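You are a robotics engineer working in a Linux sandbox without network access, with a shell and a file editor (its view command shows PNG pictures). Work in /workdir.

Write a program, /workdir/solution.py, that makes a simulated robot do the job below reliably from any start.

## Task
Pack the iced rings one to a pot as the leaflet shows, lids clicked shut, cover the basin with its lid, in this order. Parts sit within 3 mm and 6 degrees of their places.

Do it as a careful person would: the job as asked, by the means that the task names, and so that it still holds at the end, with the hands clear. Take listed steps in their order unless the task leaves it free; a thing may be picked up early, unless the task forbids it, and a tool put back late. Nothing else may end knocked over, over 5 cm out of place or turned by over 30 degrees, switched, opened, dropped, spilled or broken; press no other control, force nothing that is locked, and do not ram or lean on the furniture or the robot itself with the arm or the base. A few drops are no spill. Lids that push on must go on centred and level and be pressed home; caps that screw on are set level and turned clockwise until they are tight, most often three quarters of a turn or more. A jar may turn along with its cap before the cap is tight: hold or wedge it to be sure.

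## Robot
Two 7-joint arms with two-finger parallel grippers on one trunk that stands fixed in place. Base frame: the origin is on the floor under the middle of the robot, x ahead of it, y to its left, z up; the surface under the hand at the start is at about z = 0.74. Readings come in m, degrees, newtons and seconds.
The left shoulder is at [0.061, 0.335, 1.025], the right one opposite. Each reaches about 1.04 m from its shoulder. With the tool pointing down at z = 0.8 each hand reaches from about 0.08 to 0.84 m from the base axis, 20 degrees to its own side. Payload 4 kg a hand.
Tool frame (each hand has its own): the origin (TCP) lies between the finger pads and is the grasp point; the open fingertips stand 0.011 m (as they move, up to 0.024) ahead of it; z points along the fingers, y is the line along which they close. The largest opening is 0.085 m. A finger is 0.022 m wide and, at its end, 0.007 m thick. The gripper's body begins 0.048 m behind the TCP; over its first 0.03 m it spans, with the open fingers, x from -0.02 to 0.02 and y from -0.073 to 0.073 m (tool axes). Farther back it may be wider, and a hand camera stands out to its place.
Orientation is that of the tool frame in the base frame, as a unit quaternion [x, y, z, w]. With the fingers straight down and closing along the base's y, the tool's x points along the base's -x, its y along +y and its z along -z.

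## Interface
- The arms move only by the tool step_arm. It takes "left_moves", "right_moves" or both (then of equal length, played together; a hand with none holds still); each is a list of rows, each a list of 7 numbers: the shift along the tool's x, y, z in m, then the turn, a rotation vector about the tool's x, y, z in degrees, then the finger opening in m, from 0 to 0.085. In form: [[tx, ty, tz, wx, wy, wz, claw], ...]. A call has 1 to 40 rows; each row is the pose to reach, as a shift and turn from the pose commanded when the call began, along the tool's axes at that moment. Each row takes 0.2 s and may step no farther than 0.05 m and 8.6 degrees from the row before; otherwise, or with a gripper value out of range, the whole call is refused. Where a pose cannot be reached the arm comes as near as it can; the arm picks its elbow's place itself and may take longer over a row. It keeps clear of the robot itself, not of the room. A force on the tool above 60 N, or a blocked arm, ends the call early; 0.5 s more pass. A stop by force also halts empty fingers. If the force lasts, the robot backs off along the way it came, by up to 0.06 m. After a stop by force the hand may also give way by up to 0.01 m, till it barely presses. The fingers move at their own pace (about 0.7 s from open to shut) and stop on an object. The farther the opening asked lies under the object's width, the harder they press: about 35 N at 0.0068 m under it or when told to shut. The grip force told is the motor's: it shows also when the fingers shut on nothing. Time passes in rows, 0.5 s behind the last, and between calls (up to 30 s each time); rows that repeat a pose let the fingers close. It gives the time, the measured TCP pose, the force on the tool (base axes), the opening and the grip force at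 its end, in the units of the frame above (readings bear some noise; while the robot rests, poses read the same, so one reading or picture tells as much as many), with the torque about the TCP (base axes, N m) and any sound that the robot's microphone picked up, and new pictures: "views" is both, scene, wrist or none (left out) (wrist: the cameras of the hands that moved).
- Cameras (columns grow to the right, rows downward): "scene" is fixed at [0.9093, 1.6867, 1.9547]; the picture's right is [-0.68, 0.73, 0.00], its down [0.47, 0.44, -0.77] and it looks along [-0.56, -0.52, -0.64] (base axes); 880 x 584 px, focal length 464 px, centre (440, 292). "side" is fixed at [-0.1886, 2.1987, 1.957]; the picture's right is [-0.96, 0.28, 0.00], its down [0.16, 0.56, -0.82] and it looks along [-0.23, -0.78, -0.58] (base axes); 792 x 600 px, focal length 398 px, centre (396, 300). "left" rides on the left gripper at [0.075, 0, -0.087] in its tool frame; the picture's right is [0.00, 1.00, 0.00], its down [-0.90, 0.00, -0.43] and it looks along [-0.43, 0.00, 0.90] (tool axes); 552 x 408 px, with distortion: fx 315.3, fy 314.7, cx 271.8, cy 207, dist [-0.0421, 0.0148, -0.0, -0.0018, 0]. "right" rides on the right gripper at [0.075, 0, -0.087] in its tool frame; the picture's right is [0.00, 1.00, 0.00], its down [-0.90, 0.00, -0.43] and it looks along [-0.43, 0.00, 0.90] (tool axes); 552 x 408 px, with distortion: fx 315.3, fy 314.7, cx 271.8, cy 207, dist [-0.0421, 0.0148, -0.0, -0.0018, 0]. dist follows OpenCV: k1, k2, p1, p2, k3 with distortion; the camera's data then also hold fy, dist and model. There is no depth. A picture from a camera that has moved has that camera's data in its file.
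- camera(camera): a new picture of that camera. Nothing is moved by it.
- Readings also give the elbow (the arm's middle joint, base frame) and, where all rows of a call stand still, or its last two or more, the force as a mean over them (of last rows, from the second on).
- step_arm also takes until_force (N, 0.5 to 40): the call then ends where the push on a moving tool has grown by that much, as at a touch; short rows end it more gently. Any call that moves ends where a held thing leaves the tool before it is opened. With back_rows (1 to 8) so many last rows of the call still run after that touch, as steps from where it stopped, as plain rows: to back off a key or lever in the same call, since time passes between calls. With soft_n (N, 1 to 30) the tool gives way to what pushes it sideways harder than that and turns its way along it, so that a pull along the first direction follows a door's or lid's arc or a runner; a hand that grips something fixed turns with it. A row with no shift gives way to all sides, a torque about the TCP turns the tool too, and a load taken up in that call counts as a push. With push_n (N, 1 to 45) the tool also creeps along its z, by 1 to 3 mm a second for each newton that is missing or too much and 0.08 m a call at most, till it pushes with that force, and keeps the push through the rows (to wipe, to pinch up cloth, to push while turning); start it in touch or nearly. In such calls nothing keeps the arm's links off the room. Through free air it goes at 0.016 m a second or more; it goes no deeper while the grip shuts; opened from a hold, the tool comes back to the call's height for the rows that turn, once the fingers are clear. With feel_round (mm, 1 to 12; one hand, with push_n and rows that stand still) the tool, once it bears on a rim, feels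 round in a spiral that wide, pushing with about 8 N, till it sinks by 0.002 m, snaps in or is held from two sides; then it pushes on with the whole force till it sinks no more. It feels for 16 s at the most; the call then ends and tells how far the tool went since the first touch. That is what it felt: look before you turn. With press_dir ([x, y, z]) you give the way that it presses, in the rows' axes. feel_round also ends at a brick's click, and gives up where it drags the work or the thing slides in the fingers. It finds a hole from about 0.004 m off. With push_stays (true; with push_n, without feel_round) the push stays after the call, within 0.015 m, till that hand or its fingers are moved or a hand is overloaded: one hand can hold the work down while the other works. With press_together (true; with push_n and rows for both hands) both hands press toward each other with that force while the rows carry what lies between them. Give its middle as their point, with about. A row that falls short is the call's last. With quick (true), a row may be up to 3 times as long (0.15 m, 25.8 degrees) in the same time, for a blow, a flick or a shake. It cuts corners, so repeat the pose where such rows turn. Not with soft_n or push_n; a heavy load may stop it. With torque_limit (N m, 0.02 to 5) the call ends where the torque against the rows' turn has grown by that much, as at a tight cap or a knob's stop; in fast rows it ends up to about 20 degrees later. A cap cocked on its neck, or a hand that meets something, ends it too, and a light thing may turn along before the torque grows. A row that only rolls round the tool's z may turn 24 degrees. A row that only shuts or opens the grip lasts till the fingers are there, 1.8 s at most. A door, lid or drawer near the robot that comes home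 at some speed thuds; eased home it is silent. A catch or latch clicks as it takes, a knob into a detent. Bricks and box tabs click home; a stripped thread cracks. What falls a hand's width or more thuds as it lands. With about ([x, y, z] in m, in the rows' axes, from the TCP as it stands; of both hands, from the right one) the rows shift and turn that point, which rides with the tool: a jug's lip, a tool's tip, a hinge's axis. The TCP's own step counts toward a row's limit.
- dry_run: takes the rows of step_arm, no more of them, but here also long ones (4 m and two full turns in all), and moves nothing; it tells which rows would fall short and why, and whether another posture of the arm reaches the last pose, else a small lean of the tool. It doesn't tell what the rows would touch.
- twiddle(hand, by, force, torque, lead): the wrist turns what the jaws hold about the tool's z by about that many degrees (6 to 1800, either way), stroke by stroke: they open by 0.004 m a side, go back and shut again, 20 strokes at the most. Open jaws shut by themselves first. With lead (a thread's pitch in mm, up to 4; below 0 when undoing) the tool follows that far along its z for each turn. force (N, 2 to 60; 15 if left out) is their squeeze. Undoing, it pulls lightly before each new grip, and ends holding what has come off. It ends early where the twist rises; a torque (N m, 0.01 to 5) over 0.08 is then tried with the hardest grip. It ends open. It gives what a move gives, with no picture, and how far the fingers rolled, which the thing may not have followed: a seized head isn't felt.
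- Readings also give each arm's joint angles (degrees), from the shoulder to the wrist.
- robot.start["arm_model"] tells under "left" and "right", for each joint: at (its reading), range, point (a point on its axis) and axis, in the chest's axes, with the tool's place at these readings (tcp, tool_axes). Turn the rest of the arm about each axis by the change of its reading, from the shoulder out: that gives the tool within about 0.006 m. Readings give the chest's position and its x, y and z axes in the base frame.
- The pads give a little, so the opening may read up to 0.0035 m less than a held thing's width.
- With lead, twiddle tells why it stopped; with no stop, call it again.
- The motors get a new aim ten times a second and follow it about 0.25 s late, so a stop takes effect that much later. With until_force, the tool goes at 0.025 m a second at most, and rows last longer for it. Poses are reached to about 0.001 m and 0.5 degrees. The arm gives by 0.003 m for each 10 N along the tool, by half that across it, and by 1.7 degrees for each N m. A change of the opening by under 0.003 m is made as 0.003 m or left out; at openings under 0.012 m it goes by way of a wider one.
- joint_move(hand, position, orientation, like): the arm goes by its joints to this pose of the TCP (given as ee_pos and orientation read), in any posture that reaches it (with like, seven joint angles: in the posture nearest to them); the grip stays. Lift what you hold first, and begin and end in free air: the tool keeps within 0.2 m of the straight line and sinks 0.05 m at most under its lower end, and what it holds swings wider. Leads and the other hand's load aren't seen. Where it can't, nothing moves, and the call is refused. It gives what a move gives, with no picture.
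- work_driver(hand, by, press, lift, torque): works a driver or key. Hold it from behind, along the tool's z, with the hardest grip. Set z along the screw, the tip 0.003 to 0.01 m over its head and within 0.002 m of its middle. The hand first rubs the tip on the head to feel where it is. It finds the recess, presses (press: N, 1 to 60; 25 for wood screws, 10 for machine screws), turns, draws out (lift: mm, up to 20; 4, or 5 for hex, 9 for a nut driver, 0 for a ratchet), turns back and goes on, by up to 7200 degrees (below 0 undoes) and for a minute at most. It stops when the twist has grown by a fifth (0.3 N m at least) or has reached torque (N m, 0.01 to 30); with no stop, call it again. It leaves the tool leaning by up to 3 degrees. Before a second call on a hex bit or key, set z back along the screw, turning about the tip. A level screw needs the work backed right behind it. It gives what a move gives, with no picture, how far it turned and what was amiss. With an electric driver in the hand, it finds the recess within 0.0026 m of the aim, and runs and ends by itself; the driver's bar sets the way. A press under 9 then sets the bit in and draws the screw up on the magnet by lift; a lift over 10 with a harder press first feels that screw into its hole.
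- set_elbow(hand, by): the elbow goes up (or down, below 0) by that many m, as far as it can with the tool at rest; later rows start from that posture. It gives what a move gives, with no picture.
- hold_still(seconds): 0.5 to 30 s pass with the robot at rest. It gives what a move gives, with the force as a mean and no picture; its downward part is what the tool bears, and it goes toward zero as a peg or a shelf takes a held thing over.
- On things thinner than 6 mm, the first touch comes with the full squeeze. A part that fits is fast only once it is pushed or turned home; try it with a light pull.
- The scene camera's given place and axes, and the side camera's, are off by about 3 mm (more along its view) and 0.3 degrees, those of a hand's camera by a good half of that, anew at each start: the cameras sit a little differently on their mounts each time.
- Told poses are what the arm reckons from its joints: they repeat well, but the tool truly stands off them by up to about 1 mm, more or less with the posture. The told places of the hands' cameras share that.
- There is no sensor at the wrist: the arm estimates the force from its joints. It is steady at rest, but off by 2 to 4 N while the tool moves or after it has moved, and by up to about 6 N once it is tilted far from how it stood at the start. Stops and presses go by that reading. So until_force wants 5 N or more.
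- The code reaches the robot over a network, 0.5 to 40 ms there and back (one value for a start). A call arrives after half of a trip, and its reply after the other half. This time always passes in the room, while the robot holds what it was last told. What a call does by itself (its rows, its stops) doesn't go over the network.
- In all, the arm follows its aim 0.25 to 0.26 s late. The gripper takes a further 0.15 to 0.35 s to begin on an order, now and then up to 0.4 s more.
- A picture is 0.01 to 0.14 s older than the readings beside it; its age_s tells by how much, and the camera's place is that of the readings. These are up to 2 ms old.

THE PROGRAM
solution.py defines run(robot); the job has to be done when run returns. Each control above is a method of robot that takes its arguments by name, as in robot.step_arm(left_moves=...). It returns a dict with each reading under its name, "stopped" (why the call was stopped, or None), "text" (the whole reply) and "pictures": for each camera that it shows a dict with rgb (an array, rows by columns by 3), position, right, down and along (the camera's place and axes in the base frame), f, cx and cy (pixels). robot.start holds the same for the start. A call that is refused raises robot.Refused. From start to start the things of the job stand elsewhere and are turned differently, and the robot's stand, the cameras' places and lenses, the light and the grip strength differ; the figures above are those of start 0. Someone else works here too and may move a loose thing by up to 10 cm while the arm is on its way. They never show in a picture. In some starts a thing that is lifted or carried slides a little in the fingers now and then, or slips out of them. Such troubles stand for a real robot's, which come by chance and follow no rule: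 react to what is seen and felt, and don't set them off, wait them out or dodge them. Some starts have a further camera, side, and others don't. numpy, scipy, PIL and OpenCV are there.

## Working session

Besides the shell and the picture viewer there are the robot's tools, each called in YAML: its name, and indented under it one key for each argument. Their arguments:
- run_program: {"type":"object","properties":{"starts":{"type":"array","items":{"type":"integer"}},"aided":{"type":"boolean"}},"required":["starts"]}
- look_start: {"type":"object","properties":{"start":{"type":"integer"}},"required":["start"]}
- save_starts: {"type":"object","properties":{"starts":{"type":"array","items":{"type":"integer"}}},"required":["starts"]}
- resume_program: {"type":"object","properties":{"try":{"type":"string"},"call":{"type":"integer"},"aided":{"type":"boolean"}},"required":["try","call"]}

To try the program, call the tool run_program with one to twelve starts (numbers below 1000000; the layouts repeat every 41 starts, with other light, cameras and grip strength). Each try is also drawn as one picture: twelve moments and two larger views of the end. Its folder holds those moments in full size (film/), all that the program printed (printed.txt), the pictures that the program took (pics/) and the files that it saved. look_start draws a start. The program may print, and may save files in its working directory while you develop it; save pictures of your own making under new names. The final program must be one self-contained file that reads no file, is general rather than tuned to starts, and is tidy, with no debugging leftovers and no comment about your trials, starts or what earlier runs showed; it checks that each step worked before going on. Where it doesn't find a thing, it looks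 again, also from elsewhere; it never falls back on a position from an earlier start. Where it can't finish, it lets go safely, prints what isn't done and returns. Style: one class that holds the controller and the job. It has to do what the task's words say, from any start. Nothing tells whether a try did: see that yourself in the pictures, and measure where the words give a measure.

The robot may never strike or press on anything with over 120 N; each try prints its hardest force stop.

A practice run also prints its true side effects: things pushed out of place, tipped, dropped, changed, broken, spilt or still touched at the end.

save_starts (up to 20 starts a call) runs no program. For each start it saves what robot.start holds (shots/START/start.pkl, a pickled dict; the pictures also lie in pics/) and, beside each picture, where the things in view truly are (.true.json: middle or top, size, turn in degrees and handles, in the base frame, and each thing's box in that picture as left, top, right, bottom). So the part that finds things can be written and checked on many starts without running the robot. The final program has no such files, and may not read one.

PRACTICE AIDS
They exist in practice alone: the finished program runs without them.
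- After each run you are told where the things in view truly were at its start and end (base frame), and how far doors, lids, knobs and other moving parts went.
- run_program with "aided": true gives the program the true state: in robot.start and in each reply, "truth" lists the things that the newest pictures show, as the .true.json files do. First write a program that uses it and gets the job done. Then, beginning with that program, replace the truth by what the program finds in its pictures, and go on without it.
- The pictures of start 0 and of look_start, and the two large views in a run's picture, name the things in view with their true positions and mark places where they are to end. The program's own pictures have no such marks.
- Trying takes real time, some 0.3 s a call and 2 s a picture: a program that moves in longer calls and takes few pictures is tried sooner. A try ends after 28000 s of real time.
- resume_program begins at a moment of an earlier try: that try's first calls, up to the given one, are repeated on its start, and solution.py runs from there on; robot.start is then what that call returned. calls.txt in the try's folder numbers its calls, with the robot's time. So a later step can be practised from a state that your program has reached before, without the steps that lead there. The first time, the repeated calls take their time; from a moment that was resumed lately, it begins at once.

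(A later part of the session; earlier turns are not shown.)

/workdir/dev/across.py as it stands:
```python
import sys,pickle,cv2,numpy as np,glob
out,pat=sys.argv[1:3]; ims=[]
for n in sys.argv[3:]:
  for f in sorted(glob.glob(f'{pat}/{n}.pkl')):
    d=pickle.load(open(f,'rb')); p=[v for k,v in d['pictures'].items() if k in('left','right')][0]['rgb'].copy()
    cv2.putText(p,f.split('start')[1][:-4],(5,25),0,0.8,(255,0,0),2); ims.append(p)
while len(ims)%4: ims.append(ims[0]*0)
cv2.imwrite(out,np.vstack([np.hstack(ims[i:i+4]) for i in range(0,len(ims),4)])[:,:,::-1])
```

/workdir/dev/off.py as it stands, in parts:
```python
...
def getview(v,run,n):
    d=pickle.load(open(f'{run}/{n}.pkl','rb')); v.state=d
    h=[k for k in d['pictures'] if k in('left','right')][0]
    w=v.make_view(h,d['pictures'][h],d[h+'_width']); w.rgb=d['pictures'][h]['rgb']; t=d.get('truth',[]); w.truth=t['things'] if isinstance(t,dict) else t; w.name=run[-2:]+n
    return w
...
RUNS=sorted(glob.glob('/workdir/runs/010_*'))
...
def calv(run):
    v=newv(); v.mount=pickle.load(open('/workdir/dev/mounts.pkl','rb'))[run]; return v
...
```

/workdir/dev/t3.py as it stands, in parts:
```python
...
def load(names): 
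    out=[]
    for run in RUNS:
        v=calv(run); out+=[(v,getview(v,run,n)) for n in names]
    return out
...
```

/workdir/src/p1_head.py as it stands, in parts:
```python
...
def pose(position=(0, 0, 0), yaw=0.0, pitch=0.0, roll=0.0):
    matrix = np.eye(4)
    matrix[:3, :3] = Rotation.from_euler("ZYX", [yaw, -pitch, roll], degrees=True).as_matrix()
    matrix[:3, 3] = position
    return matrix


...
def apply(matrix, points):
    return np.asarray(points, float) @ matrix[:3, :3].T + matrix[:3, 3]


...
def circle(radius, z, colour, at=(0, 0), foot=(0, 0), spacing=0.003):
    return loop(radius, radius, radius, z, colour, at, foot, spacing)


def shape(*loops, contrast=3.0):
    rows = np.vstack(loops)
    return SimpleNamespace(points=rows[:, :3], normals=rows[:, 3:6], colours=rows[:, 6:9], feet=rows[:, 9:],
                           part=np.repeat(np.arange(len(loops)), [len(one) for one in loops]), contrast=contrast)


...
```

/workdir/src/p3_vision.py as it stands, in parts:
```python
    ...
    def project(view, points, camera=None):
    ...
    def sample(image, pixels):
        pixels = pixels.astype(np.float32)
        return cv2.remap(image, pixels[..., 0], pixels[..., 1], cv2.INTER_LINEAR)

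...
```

View /workdir/v/a.png

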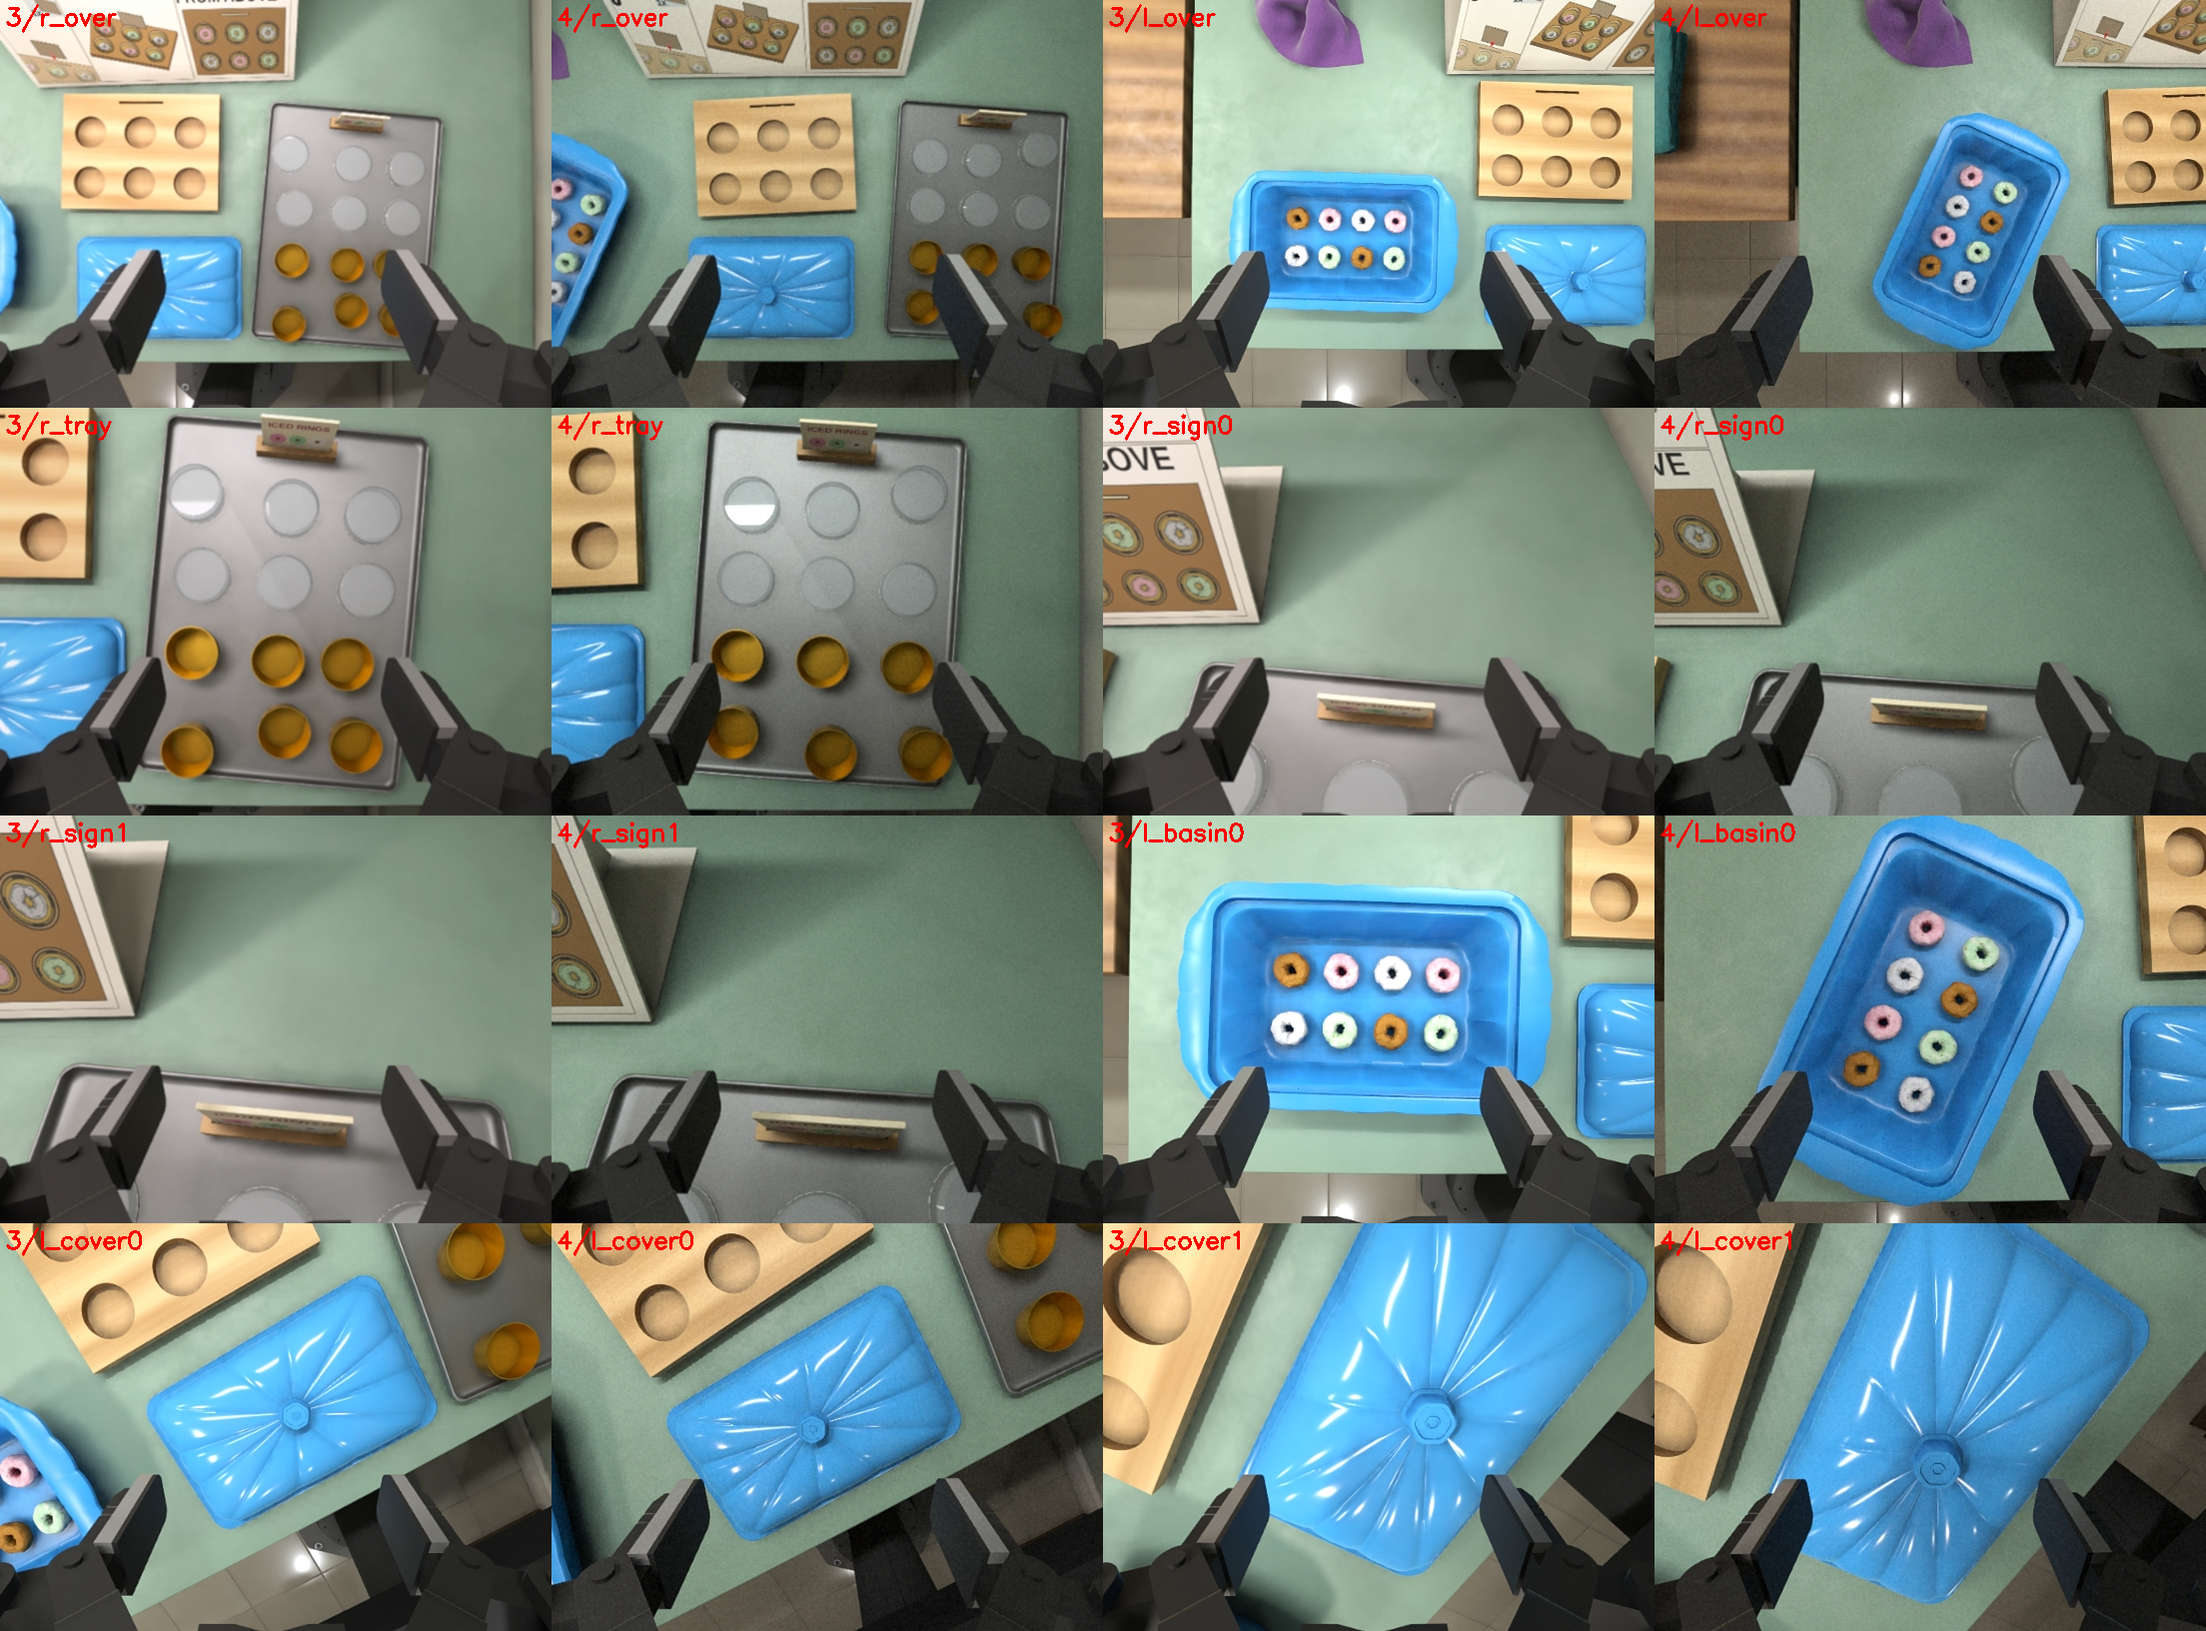

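```bash
cd /workdir && ls runs/007_start0; python3 dev/across.py v/a.png 'runs/007_start0' a1 a2 a3 a4 b0 b1 b2 b3 b4 c0 c1 c2 c3 c4 c5; cat runs/007_start0/printed.txt | cut -c1-260 | head -60
```

```text
a0.pkl
a1.pkl
a20.pkl
a21.pkl
a3.pkl
a4.pkl
b0.pkl
b00.pkl
b1.pkl
b2.pkl
b3.pkl
b4.pkl
c0.pkl
c1.pkl
c2.pkl
c3.pkl
c4.pkl
c5.pkl
calls.txt
film
film.png
pics
printed.txt
solution.py
l t 9.7 p [0.4205 0.5002 0.9994] err [ 0.5  0.2 -0.6] ang 0.26 F [-1.8, -0.6, 0.9] w 0.0851 0.1 q [-31   9  -2 106  -6  56  32]  
r t 18.3 p [ 0.4499 -0.2002  1.0003] err [-0.1 -0.2  0.3] ang 0.27 F [-1.6, 0.9, -0.8] w 0.0851 0.0 q [ 21  10   0 105   4  56 -23]  
r t 20.2 p [ 0.5018 -0.1319  0.8341] err [-0.5  0.1 -0.1] ang 0.33 F [-0.3, 0.8, -0.5] w 0.0685 0.2 q [ 56  33  30 125  31   1 -65]  
r t 22.1 p [ 0.5031 -0.132   0.7844] err [0.8 0.  0.2] ang 0.37 F [-1.3, 0.2, -1.2] w 0.0685 0.0 q [ 59  42  34 126  28  -9 -66]  
r t 24.3 p [ 0.5031 -0.1319  0.7846] err [0.  0.1 0.2] ang 0.0 F [-1.2, 0.4, -0.8] w 0.0515 5.8 q [ 59  42  34 126  28  -9 -66]  
r t 25.6 p [ 0.5024 -0.1324  0.8539] err [ 0.1 -0.4 -0.3] ang 0.19 F [-0.3, 0.6, -1.4] w 0.0515 6.2 q [ 55  30  28 124  30   5 -63]  
{'name': 'biscuit pot', 'centre': [0.502, -0.132, 0.826], 'size': [0.053, 0.052, 0.025], 'yaw': -88.0, 'tilt': 0, 'foot_top_z': [0.813, 0.839]}
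r t 27.5 p [0.6163 0.0032 0.8354] err [-0.3  0.7  0.2] ang 0.22 F [-0.9, 0.7, -1.2] w 0.0515 5.0 q [ 28  43  -7  95  34  15 -38]  
[0.6172385  0.00279371 0.762     ] {'name': 'biscuit pot', 'centre': [0.617, 0.003, 0.807], 'size': [0.053, 0.052, 0.025], 'yaw': -63.0, 'tilt': 0, 'foot_top_z': [0.795, 0.82]}
r t 28.6 p [0.6156 0.0026 0.8048] err [-1.   0.1 -0.4] ang 0.22 F [-0.6, 1.3, -1.1] w 0.0515 5.6 q [ 31  46  -3  96  35  10 -40]  
[0.6172385  0.00279371 0.762     ] {'name': 'biscuit pot', 'centre': [0.616, 0.003, 0.777], 'size': [0.053, 0.052, 0.025], 'yaw': -63.0, 'tilt': 0, 'foot_top_z': [0.764, 0.789]}
r t 31.0 p [0.6175 0.003  0.7863] err [0.9 0.5 5.1] ang 0.33 F [-1.9, 1.3, -1.1] w 0.0512 7.5 q [ 32  48   0  97  34   7 -40] stopped in row 8 (right hand): the force on the tool changed by as much as was asked; the commanded pose now lies on the row's line, a
r t 32.1 p [0.6165 0.0031 0.7862] err [-1.   0.1 -0.1] ang 0.77 F [-1.8, 1.3, -0.8] w 0.0512 6.8 q [ 32  48  -1  96  34   8 -41]  
{'name': 'biscuit pot', 'centre': [0.616, 0.003, 0.76], 'size': [0.053, 0.052, 0.025], 'yaw': -63.0, 'tilt': 0, 'foot_top_z': [0.747, 0.773]}
r t 34.0 p [0.6165 0.0031 0.7862] err [0. 0. 0.] ang 0.0 F [-1.7, 1.3, -0.8] w 0.0643 0.1 q [ 32  48  -1  96  34   8 -41]  
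r t 35.1 p [0.6167 0.0023 0.8261] err [ 0.1 -0.2  0.9] ang 0.33 F [-1.4, 0.2, 0.0] w 0.0643 0.0 q [ 29  43  -5  96  34  12 -38]  
{'name': 'biscuit pot', 'centre': [0.617, 0.003, 0.759], 'size': [0.053, 0.052, 0.025], 'yaw': -63.0, 'tilt': 0, 'foot_top_z': [0.747, 0.772]}
r t 37.2 p [ 0.5502 -0.2013  0.8993] err [ 0.2 -1.3 -0.7] ang 0.68 F [-1.1, 0.2, -1.1] w 0.0643 0.1 q [ 26  23   7 119  31  12 -48]  
l t 39.3 p [0.5849 0.514  0.8731] err [0.6 0.2 0.8] ang 0.09 F [-0.6, -2.9, -0.4] w 0.0506 0.0 q [-43  39 -18  92 -19  41  80]  
l t 42.5 p [0.5837 0.5137 0.7721] err [-0.6 -0.1 -0.2] ang 0.17 F [-0.5, -0.5, 1.7] w 0.0506 0.1 q [-44  50 -19  96 -19  28  86]  
l t 44.6 p [0.5836 0.5136 0.7719] err [-0.1 -0.1 -0.2] ang 0.11 F [-1.8, -1.1, 0.1] w 0.0365 9.2 q [-44  50 -19  96 -19  28  86]  
{'name': 'iced ring', 'centre': [0.583, 0.513, 0.751], 'size': [0.037, 0.037, 0.015], 'yaw': -116.0, 'tilt': 0, 'foot_top_z': [0.743, 0.758]}
l t 46.7 p [0.5836 0.5136 0.7719] err [0. 0. 0.] ang 0.0 F [-1.8, -1.1, 0.1] w 0.0365 19.0 q [-44  50 -19  96 -19  28  86]  
l t 48.2 p [0.5842 0.5131 0.8721] err [-0.1 -0.7 -0.2] ang 0.09 F [-0.8, 0.4, -1.1] w 0.0365 19.8 q [-44  39 -18  93 -18  40  80]  
{'name': 'iced ring', 'centre': [0.584, 0.513, 0.851], 'size': [0.037, 0.037, 0.015], 'yaw': -116.0, 'tilt': 0, 'foot_top_z': [0.843, 0.858]}
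l t 51.7 p [0.6173 0.0027 0.8734] err [-0.  -0.1 -0.9] ang 0.51 F [-0.3, -2.3, -0.3] w 0.0365 20.0 q [ 38  40  12  89 -16  27  13]  
{'name': 'iced ring', 'centre': [0.617, 0.003, 0.852], 'size': [0.037, 0.037, 0.015], 'yaw': -110.0, 'tilt': 0, 'foot_top_z': [0.844, 0.859]}
l t 53.0 p [0.617  0.0031 0.7994] err [-0.3  0.3  0.1] ang 0.33 F [-0.9, -2.1, -0.3] w 0.0365 19.3 q [ 35  46   8  92 -18  18  14]  
{'name': 'iced ring', 'centre': [0.617, 0.003, 0.778], 'size': [0.037, 0.037, 0.015], 'yaw': -109.0, 'tilt': 0, 'foot_top_z': [0.77, 0.785]}
l t 55.1 p [0.617  0.0031 0.7994] err [0. 0. 0.] ang 0.0 F [-0.9, -2.1, -0.3] w 0.0461 0.1 q [ 35  46   8  92 -18  18  14]  
l t 56.3 p [0.6174 0.0026 0.8395] err [ 0.1 -0.2  0.2] ang 0.33 F [-2.3, -2.5, -0.4] w 0.0461 0.0 q [ 36  43  10  90 -17  23  13]  
{'name': 'iced ring', 'centre': [0.617, 0.002, 0.758], 'size': [0.037, 0.037, 0.015], 'yaw': -105.0, 'tilt': 0, 'foot_top_z': [0.751, 0.766]} {'name': 'biscuit pot', 'centre': [0.617, 0.003, 0.759], 'size': [0.053, 0.052, 0.025], 'yaw': -63.0, 'tilt': 0, 'foot
l t 59.9 p [0.5033 0.4502 0.9491] err [ 3.3  0.2 -0.9] ang 0.59 F [-1.5, -1.7, -0.1] w 0.0851 0.0 q [ -7  15  16 113 -20  36  37]  
r t 61.4 p [ 0.582  -0.1303  0.819 ] err [ 0.1 -0.3 -0.2] ang 0.31 F [-1.2, 0.6, -1.2] w 0.0723 0.1 q [ 42  39  20 112  30   4 -59]  
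r t 63.3 p [ 0.5819 -0.1304  0.7697] err [ 0.  -0.4  0.5] ang 0.29 F [-0.1, 0.3, -0.5] w 0.0723 0.0 q [ 45  46  24 113  28  -3 -60]  
r t 65.7 p [ 0.5819 -0.1304  0.7697] err [0. 0. 0.] ang 0.0 F [-0.1, 0.3, -0.4] w 0.0592 20.6 q [ 45  46  24 113  28  -3 -60]  
r t 67.0 p [ 0.5824 -0.1305  0.8389] err [ 0.5 -0.5 -0.3] ang 0.34 F [-1.4, 1.3, 0.2] w 0.0592 20.4 q [ 38  36  15 111  35   9 -62]  
{'name': 'pot lid', 'centre': [0.583, -0.131, 0.821], 'size': [0.059, 0.059, 0.016], 'yaw': -88.0, 'tilt': 1, 'foot_top_z': [0.813, 0.83]}
r t 68.7 p [0.6166 0.0033 0.8272] err [-0.3  0.3  0. ] ang 0.39 F [-2.4, 0.1, -1.1] w 0.0592 20.8 q [ 28  44  -8  95  38  15 -42]  
{'name': 'pot lid', 'centre': [0.617, 0.003, 0.81], 'size': [0.059, 0.059, 0.016], 'yaw': -63.0, 'tilt': 1, 'foot_top_z': [0.801, 0.818]}
r t 69.8 p [0.6163 0.0032 0.8007] err [-0.6  0.2 -0.5] ang 0.21 F [-1.9, 0.7, 0.3] w 0.0592 20.5 q [ 30  46  -3  96  39  10 -44]  
{'name': 'pot lid', 'centre': [0.617, 0.003, 0.783], 'size': [0.059, 0.059, 0.016], 'yaw': -63.0, 'tilt': 1, 'foot_top_z': [0.775, 0.792]}
r t 71.3 p [0.6167 0.0031 0.7986] err [ 0.4 -0.1 -0.1] ang 0.21 F [-2.6, 0.3, 0.0] w 0.0592 20.6 q [ 31  46  -3  96  39   9 -44]  
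{'name': 'pot lid', 'centre': [0.617, 0.003, 0.781], 'size': [0.059, 0.059, 0.016], 'yaw': -63.0, 'tilt': 1, 'foot_top_z': [0.773, 0.79]}
r t 72.8 p [0.617  0.003  0.7968] err [ 0.3 -0.1  0.2] ang 0.46 F [-2.3, 0.8, 0.0] w 0.0592 20.0 q [ 30  47  -4  96  39   9 -44]  
{'name': 'pot lid', 'centre': [0.617, 0.003, 0.779], 'size': [0.059, 0.059, 0.016], 'yaw': -63.0, 'tilt': 1, 'foot_top_z': [0.771, 0.788]}
r t 74.3 p [0.6167 0.0034 0.7949] err [-0.3  0.4  0.1] ang 0.32 F [-1.8, 0.5, -0.7] w 0.0592 19.9 q [ 30  47  -4  96  39  10 -44]  
{'name': 'pot lid', 'centre': [0.617, 0.003, 0.777], 'size': [0.059, 0.059, 0.016], 'yaw': -63.0, 'tilt': 1, 'foot_top_z': [0.769, 0.786]}
r t 75.8 p [0.6167 0.0033 0.7929] err [ 0.  -0.1  0. ] ang 0.38 F [-1.5, 0.5, -0.6] w 0.0592 20.5 q [ 32  47  -2  96  39   9 -45]  
{'name': 'pot lid', 'centre': [0.617, 0.003, 0.775], 'size': [0.059, 0.059, 0.016], 'yaw': -63.0, 'tilt': 1, 'foot_top_z': [0.767, 0.784]}
r t 77.3 p [0.617  0.0039 0.7923] err [0.3 0.6 1.4] ang 0.16 F [-2.0, 0.4, 2.8] w 0.0592 19.5 q [ 31  47  -3  96  39   9 -44]  
{'name': 'pot lid', 'centre': [0.618, 0.004, 0.775], 'size': [0.059, 0.059, 0.016], 'yaw': -63.0, 'tilt': 0, 'foot_top_z': [0.767, 0.783]}
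r t 78.9 p [0.617  0.0039 0.7922] err [0.  0.  1.9] ang 0.21 F [-1.7, 0.7, 3.9] w 0.0592 20.2 q [ 31  47  -2  96  39   9 -44]  
{'name': 'pot lid', 'centre': [0.618, 0.004, 0.775], 'size': [0.059, 0.059, 0.016], 'yaw': -63.0, 'tilt': 0, 'foot_top_z': [0.767, 0.783]}
r t 80.4 p [0.6173 0.004  0.7921] err [0.3 0.1 1.9] ang 0.29 F [-2.6, -0.1, 6.7] w 0.0592 19.9 q [ 31  47  -3  96  39   8 -44]  
{'name': 'pot lid', 'centre': [0.618, 0.004, 0.775], 'size': [0.059, 0.059, 0.016], 'yaw': -63.0, 'tilt': 1, 'foot_top_z': [0.766, 0.783]}
r t 81.9 p [0.6177 0.0043 0.7919] err [0.4 0.3 1.8] ang 0.11 F [-3.6, -0.8, 9.3] w 0.0592 19.8 q [ 31  47  -3  96  39   9 -44]  
{'name': 'pot lid', 'centre': [0.618, 0.004, 0.775], 'size': [0.059, 0.059, 0.016], 'yaw': -63.0, 'tilt': 1, 'foot_top_z': [0.766, 0.783]}
r t 83.4 p [0.6177 0.0041 0.7918] err [ 0.  -0.2  1.9] ang 0.33 F [-3.5, -0.4, 11.7] w 0.0592 20.6 q [ 31  47  -2  96  39   8 -44]  
{'name': 'pot lid', 'centre': [0.618, 0.004, 0.774], 'size': [0.059, 0.059, 0.016], 'yaw': -63.0, 'tilt': 1, 'foot_top_z': [0.766, 0.783]}
```

View /workdir/v/a.png

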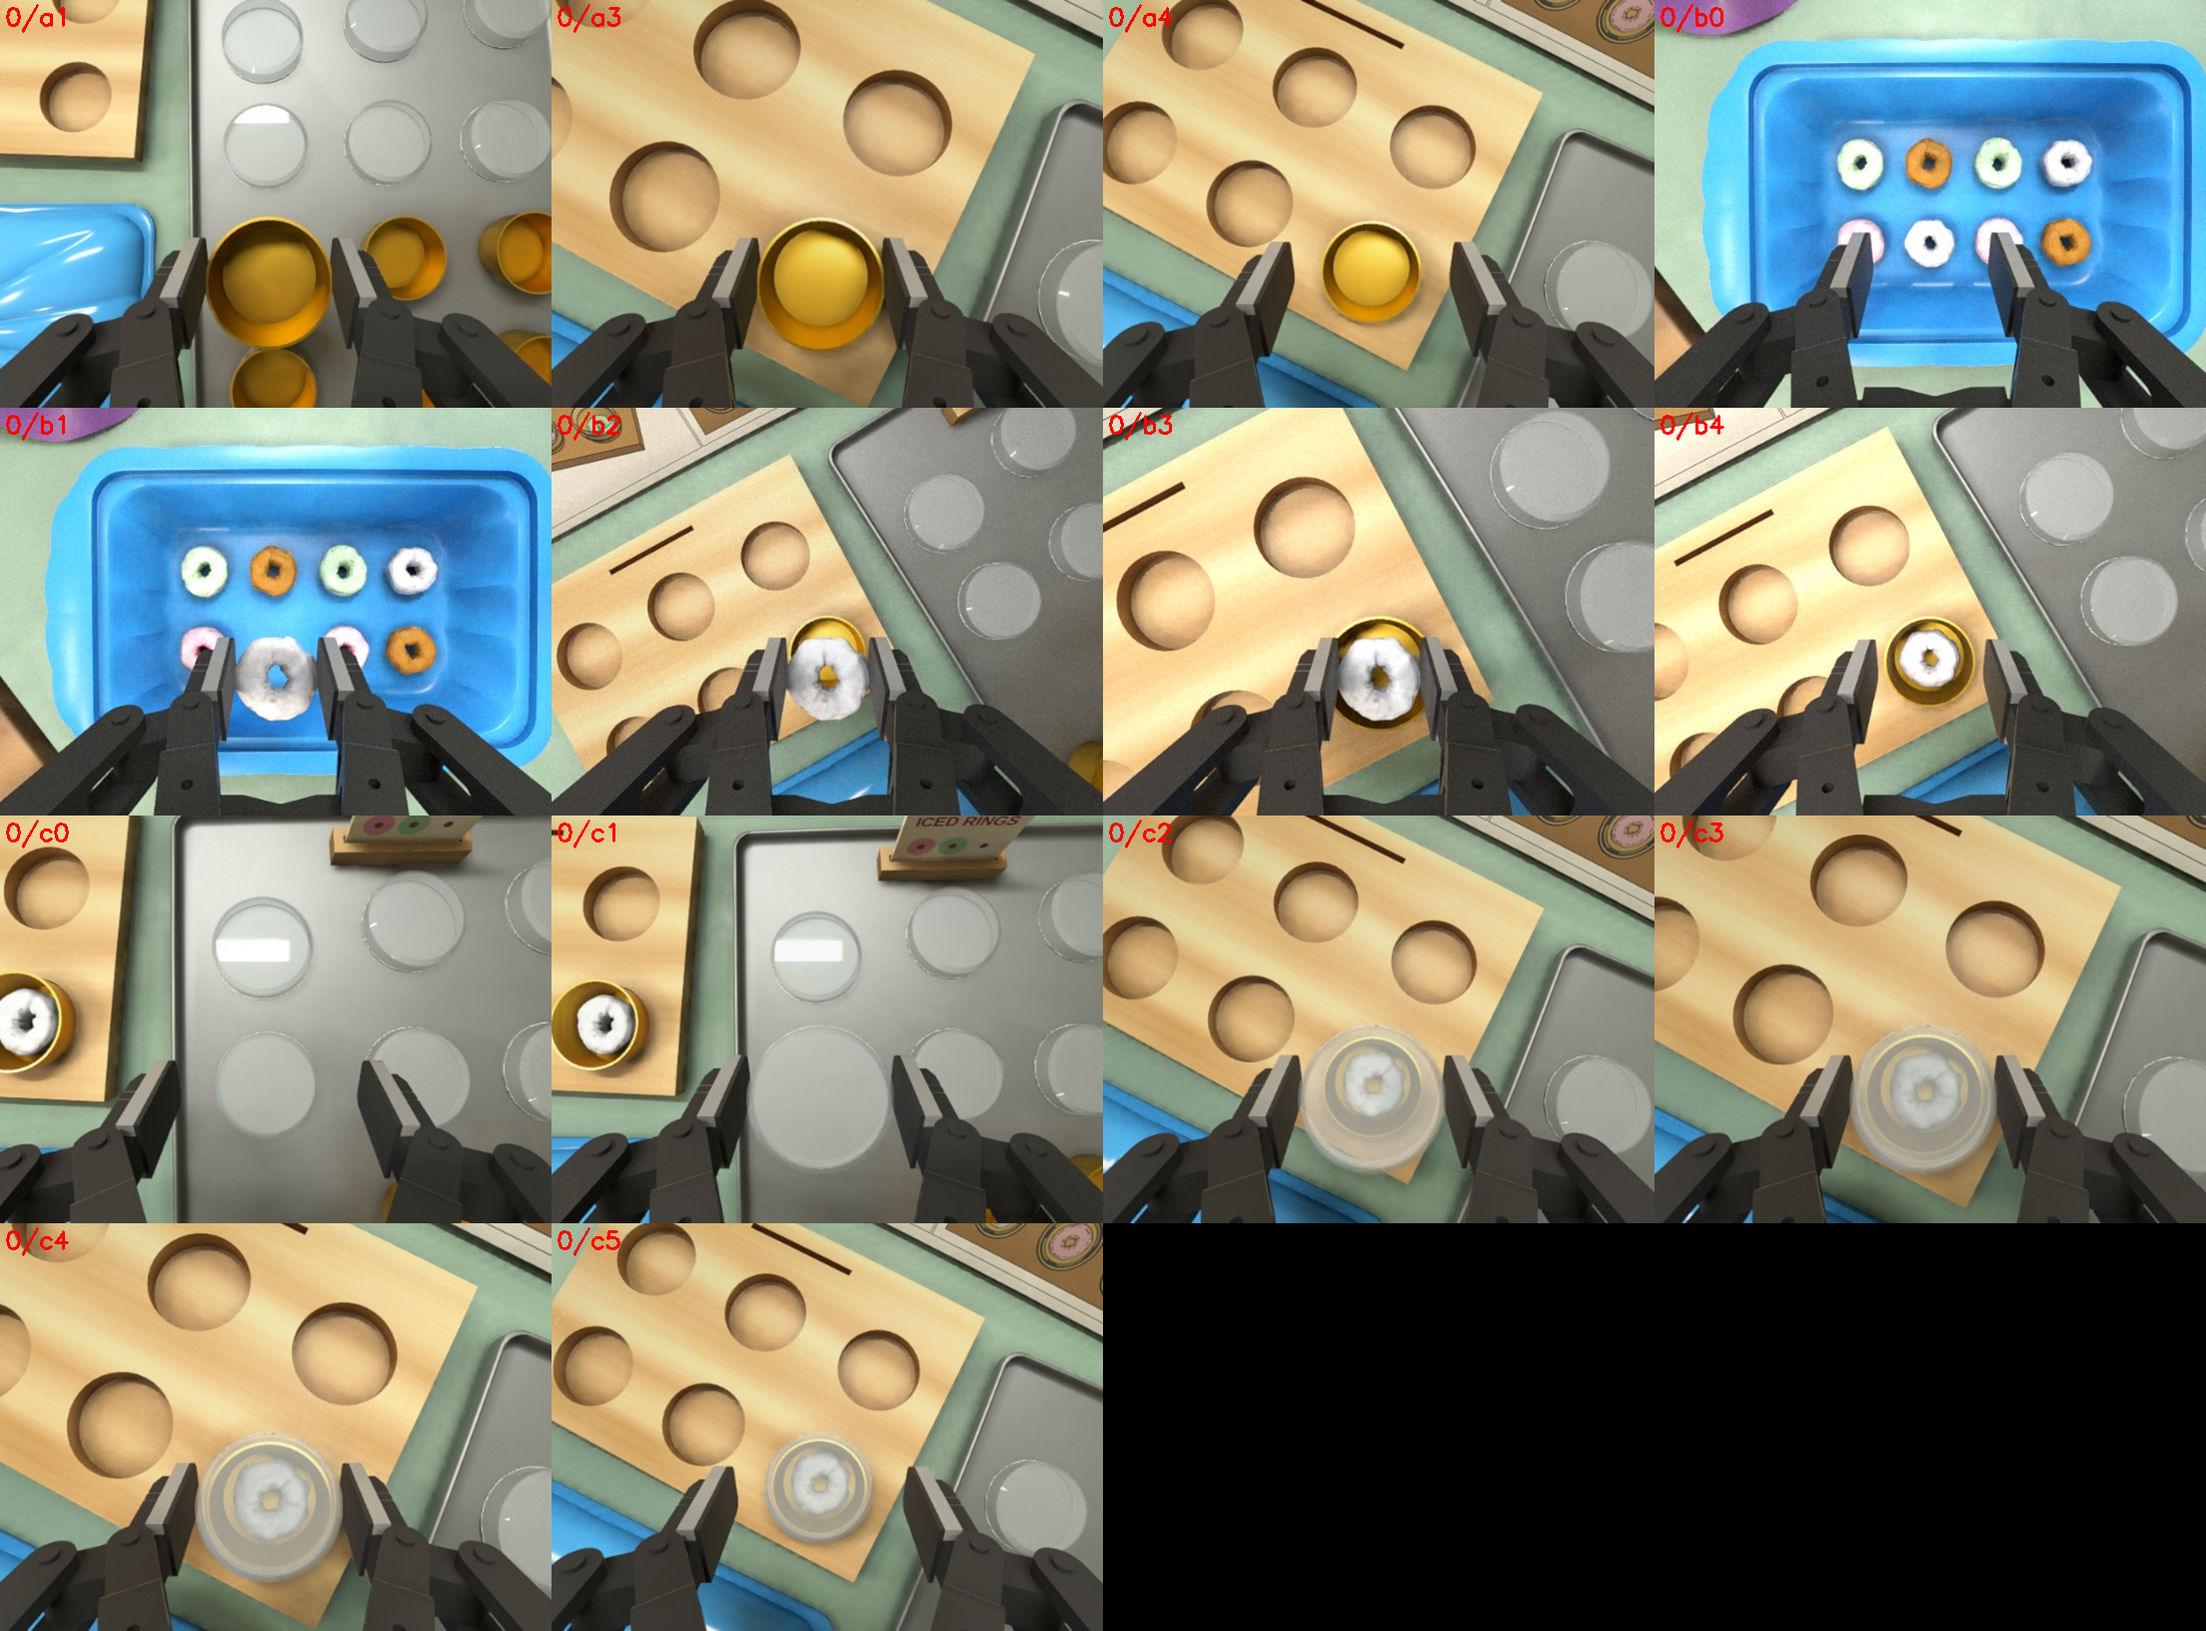

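```bash
cd /workdir && cat > dev/t6.py <<'E'
exec(open('/workdir/dev/off.py').read())
RING=shape(circle(.018,0,(1,.3,-.7),spacing=.002),contrast=4)
for run in RUNS:
    ey=[]
    for f in glob.glob(run+'/r_*.pkl'):
        d=pickle.load(open(f,'rb')); ey.append((d['right_elbow'][1],f.split('/')[-1]))
    v=calv(run); w=getview(v,run,'r_tray')
    pots=[t['centre'] for t in w.truth if t['name']=='biscuit pot']
    w=getview(v,run,'l_basin0'); cs=[]
    for t in w.truth:
        if t['name']=='iced ring':
            P=v.project(w,apply(pose(t['centre']),circle(.0125,.005,(0,0,0),spacing=.002)[:,:3]))
            c=np.median(v.sample(w.image,P[None])[0],0); cs.append(c)
    cs=np.array(cs); L=np.log(cs); m=(L[:,0]+L[:,2]-2*L[:,1]); o=np.argsort(L[:,0]-L[:,1])
    print(run[-2:],'tray y',np.mean(pots,0)[1].round(2),'elbow',min(ey),'| R/G',(L[:,0]-L[:,1])[o].round(2),'B/G',(L[:,2]-L[:,1])[o].round(2),cs.max().round())
E
python3 dev/t6.py; tail -12 runs/007_start0/printed.txt | cut -c1-420; grep -h -i "sign" runs/008_start0/printed.txt runs/009_start0/printed.txt | cut -c1-200 | head; grep -h "^r t" runs/009_start0/printed.txt | cut -c1-330 | tail -12
```

```text
11 tray y -0.26 elbow (-0.4529, 'r_cal1.pkl') | R/G [-0.16 -0.16 -0.04 -0.03  0.17  0.2 ] B/G [-0.15 -0.15  0.04  0.03  0.06  0.08] 190.0
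14 tray y -0.24 elbow (-0.3871, 'r_cal1.pkl') | R/G [-0.15 -0.15 -0.02 -0.    0.2   0.22] B/G [-0.18 -0.19  0.    0.    0.03  0.05] 214.0
16 tray y -0.23 elbow (-0.3971, 'r_cal1.pkl') | R/G [-0.13 -0.13  0.01  0.01  0.21  0.24] B/G [-0.17 -0.18  0.01  0.01  0.04  0.06] 199.0
23 tray y -0.19 elbow (-0.36, 'r_cal1.pkl') | R/G [-0.19 -0.16 -0.06 -0.05  0.15  0.18] B/G [-0.11 -0.09  0.06  0.06  0.1   0.12] 243.0
25 tray y -0.3 elbow (-0.4361, 'r_cal1.pkl') | R/G [-0.04 -0.    0.    0.    0.05  0.15] B/G [-0.13 -0.06  0.    0.    0.02  0.03] 255.0
t3 tray y -0.26 elbow (-0.4281, 'r_cal1.pkl') | R/G [-0.06 -0.03 -0.    0.    0.04  0.06] B/G [-0.08 -0.05 -0.    0.    0.03  0.05] 255.0
32 tray y -0.3 elbow (-0.4421, 'r_cal1.pkl') | R/G [-0.09 -0.07  0.    0.    0.09  0.17] B/G [-0.15 -0.11 -0.   -0.    0.03  0.04] 255.0
33 tray y -0.25 elbow (-0.4108, 'r_cal1.pkl') | R/G [-0.09 -0.07  0.04  0.04  0.26  0.27] B/G [-0.24 -0.22 -0.05 -0.06 -0.02 -0.01] 216.0
34 tray y -0.22 elbow (-0.4009, 'r_cal1.pkl') | R/G [-0.13 -0.1  -0.02 -0.01  0.13  0.18] B/G [-0.14 -0.12  0.01  0.01  0.04  0.06] 249.0
36 tray y -0.25 elbow (-0.38, 'r_cal1.pkl') | R/G [-0.17 -0.16 -0.04 -0.04  0.18  0.19] B/G [-0.13 -0.13  0.06  0.05  0.1   0.11] 206.0
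t4 tray y -0.4 elbow (-0.5069, 'r_cal1.pkl') | R/G [-0.14 -0.12 -0.02 -0.01  0.21  0.24] B/G [-0.16 -0.17  0.02  0.02  0.04  0.07] 222.0
t5 tray y -0.23 elbow (-0.3999, 'r_cal1.pkl') | R/G [-0.15 -0.13 -0.05 -0.04  0.12  0.16] B/G [-0.1  -0.09  0.04  0.04  0.08  0.09] 234.0
{'name': 'pot lid', 'centre': [0.618, 0.004, 0.775], 'size': [0.059, 0.059, 0.016], 'yaw': -63.0, 'tilt': 0, 'foot_top_z': [0.767, 0.783]}
r t 80.4 p [0.6173 0.004  0.7921] err [0.3 0.1 1.9] ang 0.29 F [-2.6, -0.1, 6.7] w 0.0592 19.9 q [ 31  47  -3  96  39   8 -44]  
{'name': 'pot lid', 'centre': [0.618, 0.004, 0.775], 'size': [0.059, 0.059, 0.016], 'yaw': -63.0, 'tilt': 1, 'foot_top_z': [0.766, 0.783]}
r t 81.9 p [0.6177 0.0043 0.7919] err [0.4 0.3 1.8] ang 0.11 F [-3.6, -0.8, 9.3] w 0.0592 19.8 q [ 31  47  -3  96  39   9 -44]  
{'name': 'pot lid', 'centre': [0.618, 0.004, 0.775], 'size': [0.059, 0.059, 0.016], 'yaw': -63.0, 'tilt': 1, 'foot_top_z': [0.766, 0.783]}
r t 83.4 p [0.6177 0.0041 0.7918] err [ 0.  -0.2  1.9] ang 0.33 F [-3.5, -0.4, 11.7] w 0.0592 20.6 q [ 31  47  -2  96  39   8 -44]  
{'name': 'pot lid', 'centre': [0.618, 0.004, 0.774], 'size': [0.059, 0.059, 0.016], 'yaw': -63.0, 'tilt': 1, 'foot_top_z': [0.766, 0.783]}
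r t 84.9 p [0.6181 0.0043 0.7916] err [0.4 0.2 1.8] ang 0.42 F [-4.1, -0.9, 14.4] w 0.0592 20.9 q [ 31  47  -3  96  39  10 -44]  
{'name': 'pot lid', 'centre': [0.619, 0.004, 0.774], 'size': [0.059, 0.059, 0.016], 'yaw': -63.0, 'tilt': 1, 'foot_top_z': [0.766, 0.783]}
r t 87.5 p [0.6178 0.004  0.7928] err [-0.3 -0.3  1.2] ang 0.11 F [-1.0, 1.2, -0.1] w 0.0678 0.0 q [ 31  47  -3  96  38  10 -44]  
r t 88.8 p [0.616  0.0018 0.8352] err [ -0.9  -1.2 -12. ] ang 0.6 F [-1.6, 0.5, -1.5] w 0.0678 0.1 q [ 27  43  -9  95  37  16 -40]  
{'name': 'pot lid', 'centre': [0.618, 0.004, 0.775], 'size': [0.059, 0.059, 0.016], 'yaw': -63.0, 'tilt': 0, 'foot_top_z': [0.767, 0.783]} {'name': 'biscuit pot', 'centre': [0.618, 0.004, 0.759], 'size': [0.053, 0.052, 0.025], 'yaw': -64.0, 'tilt': 0, 'foot_top_z': [0.747, 0.772]} {'name': 'iced ring', 'centre': [0.619, 0.003, 0.758], 'size': [0.037, 0.037, 0.015], 'yaw': -104.0, 'tilt': 0, 'foot_top_z': [0.751, 0.76
{'stopped': None, 'text': 'every row is in reach', 'every row is in reach': '', 'truth': [{'name': 'filling board', 'centre': [0.67, 0.081, 0.748], 'size': [0.25, 0.184, 0.017], 'yaw': -92.0, 'tilt': 
{'stopped': None, 'text': 'taken', 'taken': '', 'truth': [{'name': 'filling board', 'centre': [0.67, 0.081, 0.748], 'size': [0.25, 0.184, 0.017], 'yaw': -92.0, 'tilt': 0, 'foot_top_z': [0.74, 0.757]},
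r t 80.2 p [0.6557 0.0417 0.782 ] err [ 2.2  1.9 -0. ] ang 1.47 F [-9.5, -3.0, 24.8] w 0.0 25.1 q [ 57  57  28  92 -30  -1  -8]  
r t 81.3 p [0.6536 0.0393 0.7915] err [ 0.1 -0.5  9.5] ang 0.17 F [-1.7, 1.0, -0.2] w 0.0 25.7 q [ 58  55  30  92 -29   3  -8]  
r t 82.4 p [0.6529 0.0398 0.7884] err [-0.6 -0.   0.4] ang 0.39 F [-1.5, 0.7, -0.4] w 0.0 25.6 q [ 57  55  29  92 -29   2  -8]  
r t 84.2 p [0.6534 0.04   0.7823] err [-0.1  0.2 10.3] ang 0.29 F [-2.0, 0.5, -0.3] w 0.0 25.3 q [ 57  56  29  92 -29   2  -8] stopped in row 6 (right hand): the force on the tool changed by as much as was asked; the commanded pose now lies on the row's line, as far along as the tool got ["stopped in row 6 (right hand): the forc
r t 87.1 p [0.6552 0.0413 0.7817] err [ 1.7  1.5 -0.3] ang 1.95 F [-3.4, -1.3, 24.8] w 0.0 25.4 q [ 57  56  28  93 -30  -2  -8]  
r t 88.0 p [0.6552 0.0413 0.7817] err [ 1.7  1.5 -0.3] ang 1.86 F [-3.3, -1.4, 24.9] w 0.0 25.0 q [ 57  56  28  93 -30  -2  -8]  
r t 89.1 p [0.6494 0.0367 0.7895] err [-4.1 -3.1  7.5] ang 0.13 F [-0.7, 0.3, -2.4] w 0.0 26.2 q [ 58  55  29  93 -29   2  -8]  
r t 90.2 p [0.6534 0.0402 0.7882] err [-0.1  0.4  0.2] ang 0.13 F [-1.8, 0.2, -1.5] w 0.0 26.0 q [ 58  56  30  92 -29   3  -8]  
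r t 92.1 p [0.6537 0.0401 0.7821] err [ 0.2  0.3 10.1] ang 0.61 F [-1.1, 0.6, -0.7] w 0.0 25.1 q [ 57  56  29  92 -29   1  -8] stopped in row 7 (right hand): the force on the tool changed by as much as was asked; the commanded pose now lies on the row's line, as far along as the tool got ["stopped in row 7 (right hand): the forc
r t 94.4 p [0.6567 0.0421 0.782 ] err [ 3.2  2.3 30. ] ang 1.13 F [-2.2, 0.9, -0.4] w 0.0 25.8 q [ 57  56  28  92 -29   0  -8] stopped in row 9 (right hand): the force on the tool changed by as much as was asked; the commanded pose now lies on the row's line, as far along as the tool got ["stopped in row 9 (right hand): the forc
r t 95.3 p [0.6567 0.042  0.7821] err [3.2 2.2 0.1] ang 1.12 F [-1.7, 1.1, -1.2] w 0.0 26.3 q [ 57  56  28  92 -29   0  -8]  
r t 96.4 p [0.6567 0.0415 0.8118] err [ 3.2  1.7 29.8] ang 1.18 F [-2.3, 1.8, -0.1] w 0.0 26.1 q [ 58  54  31  92 -29   3  -8]  
```

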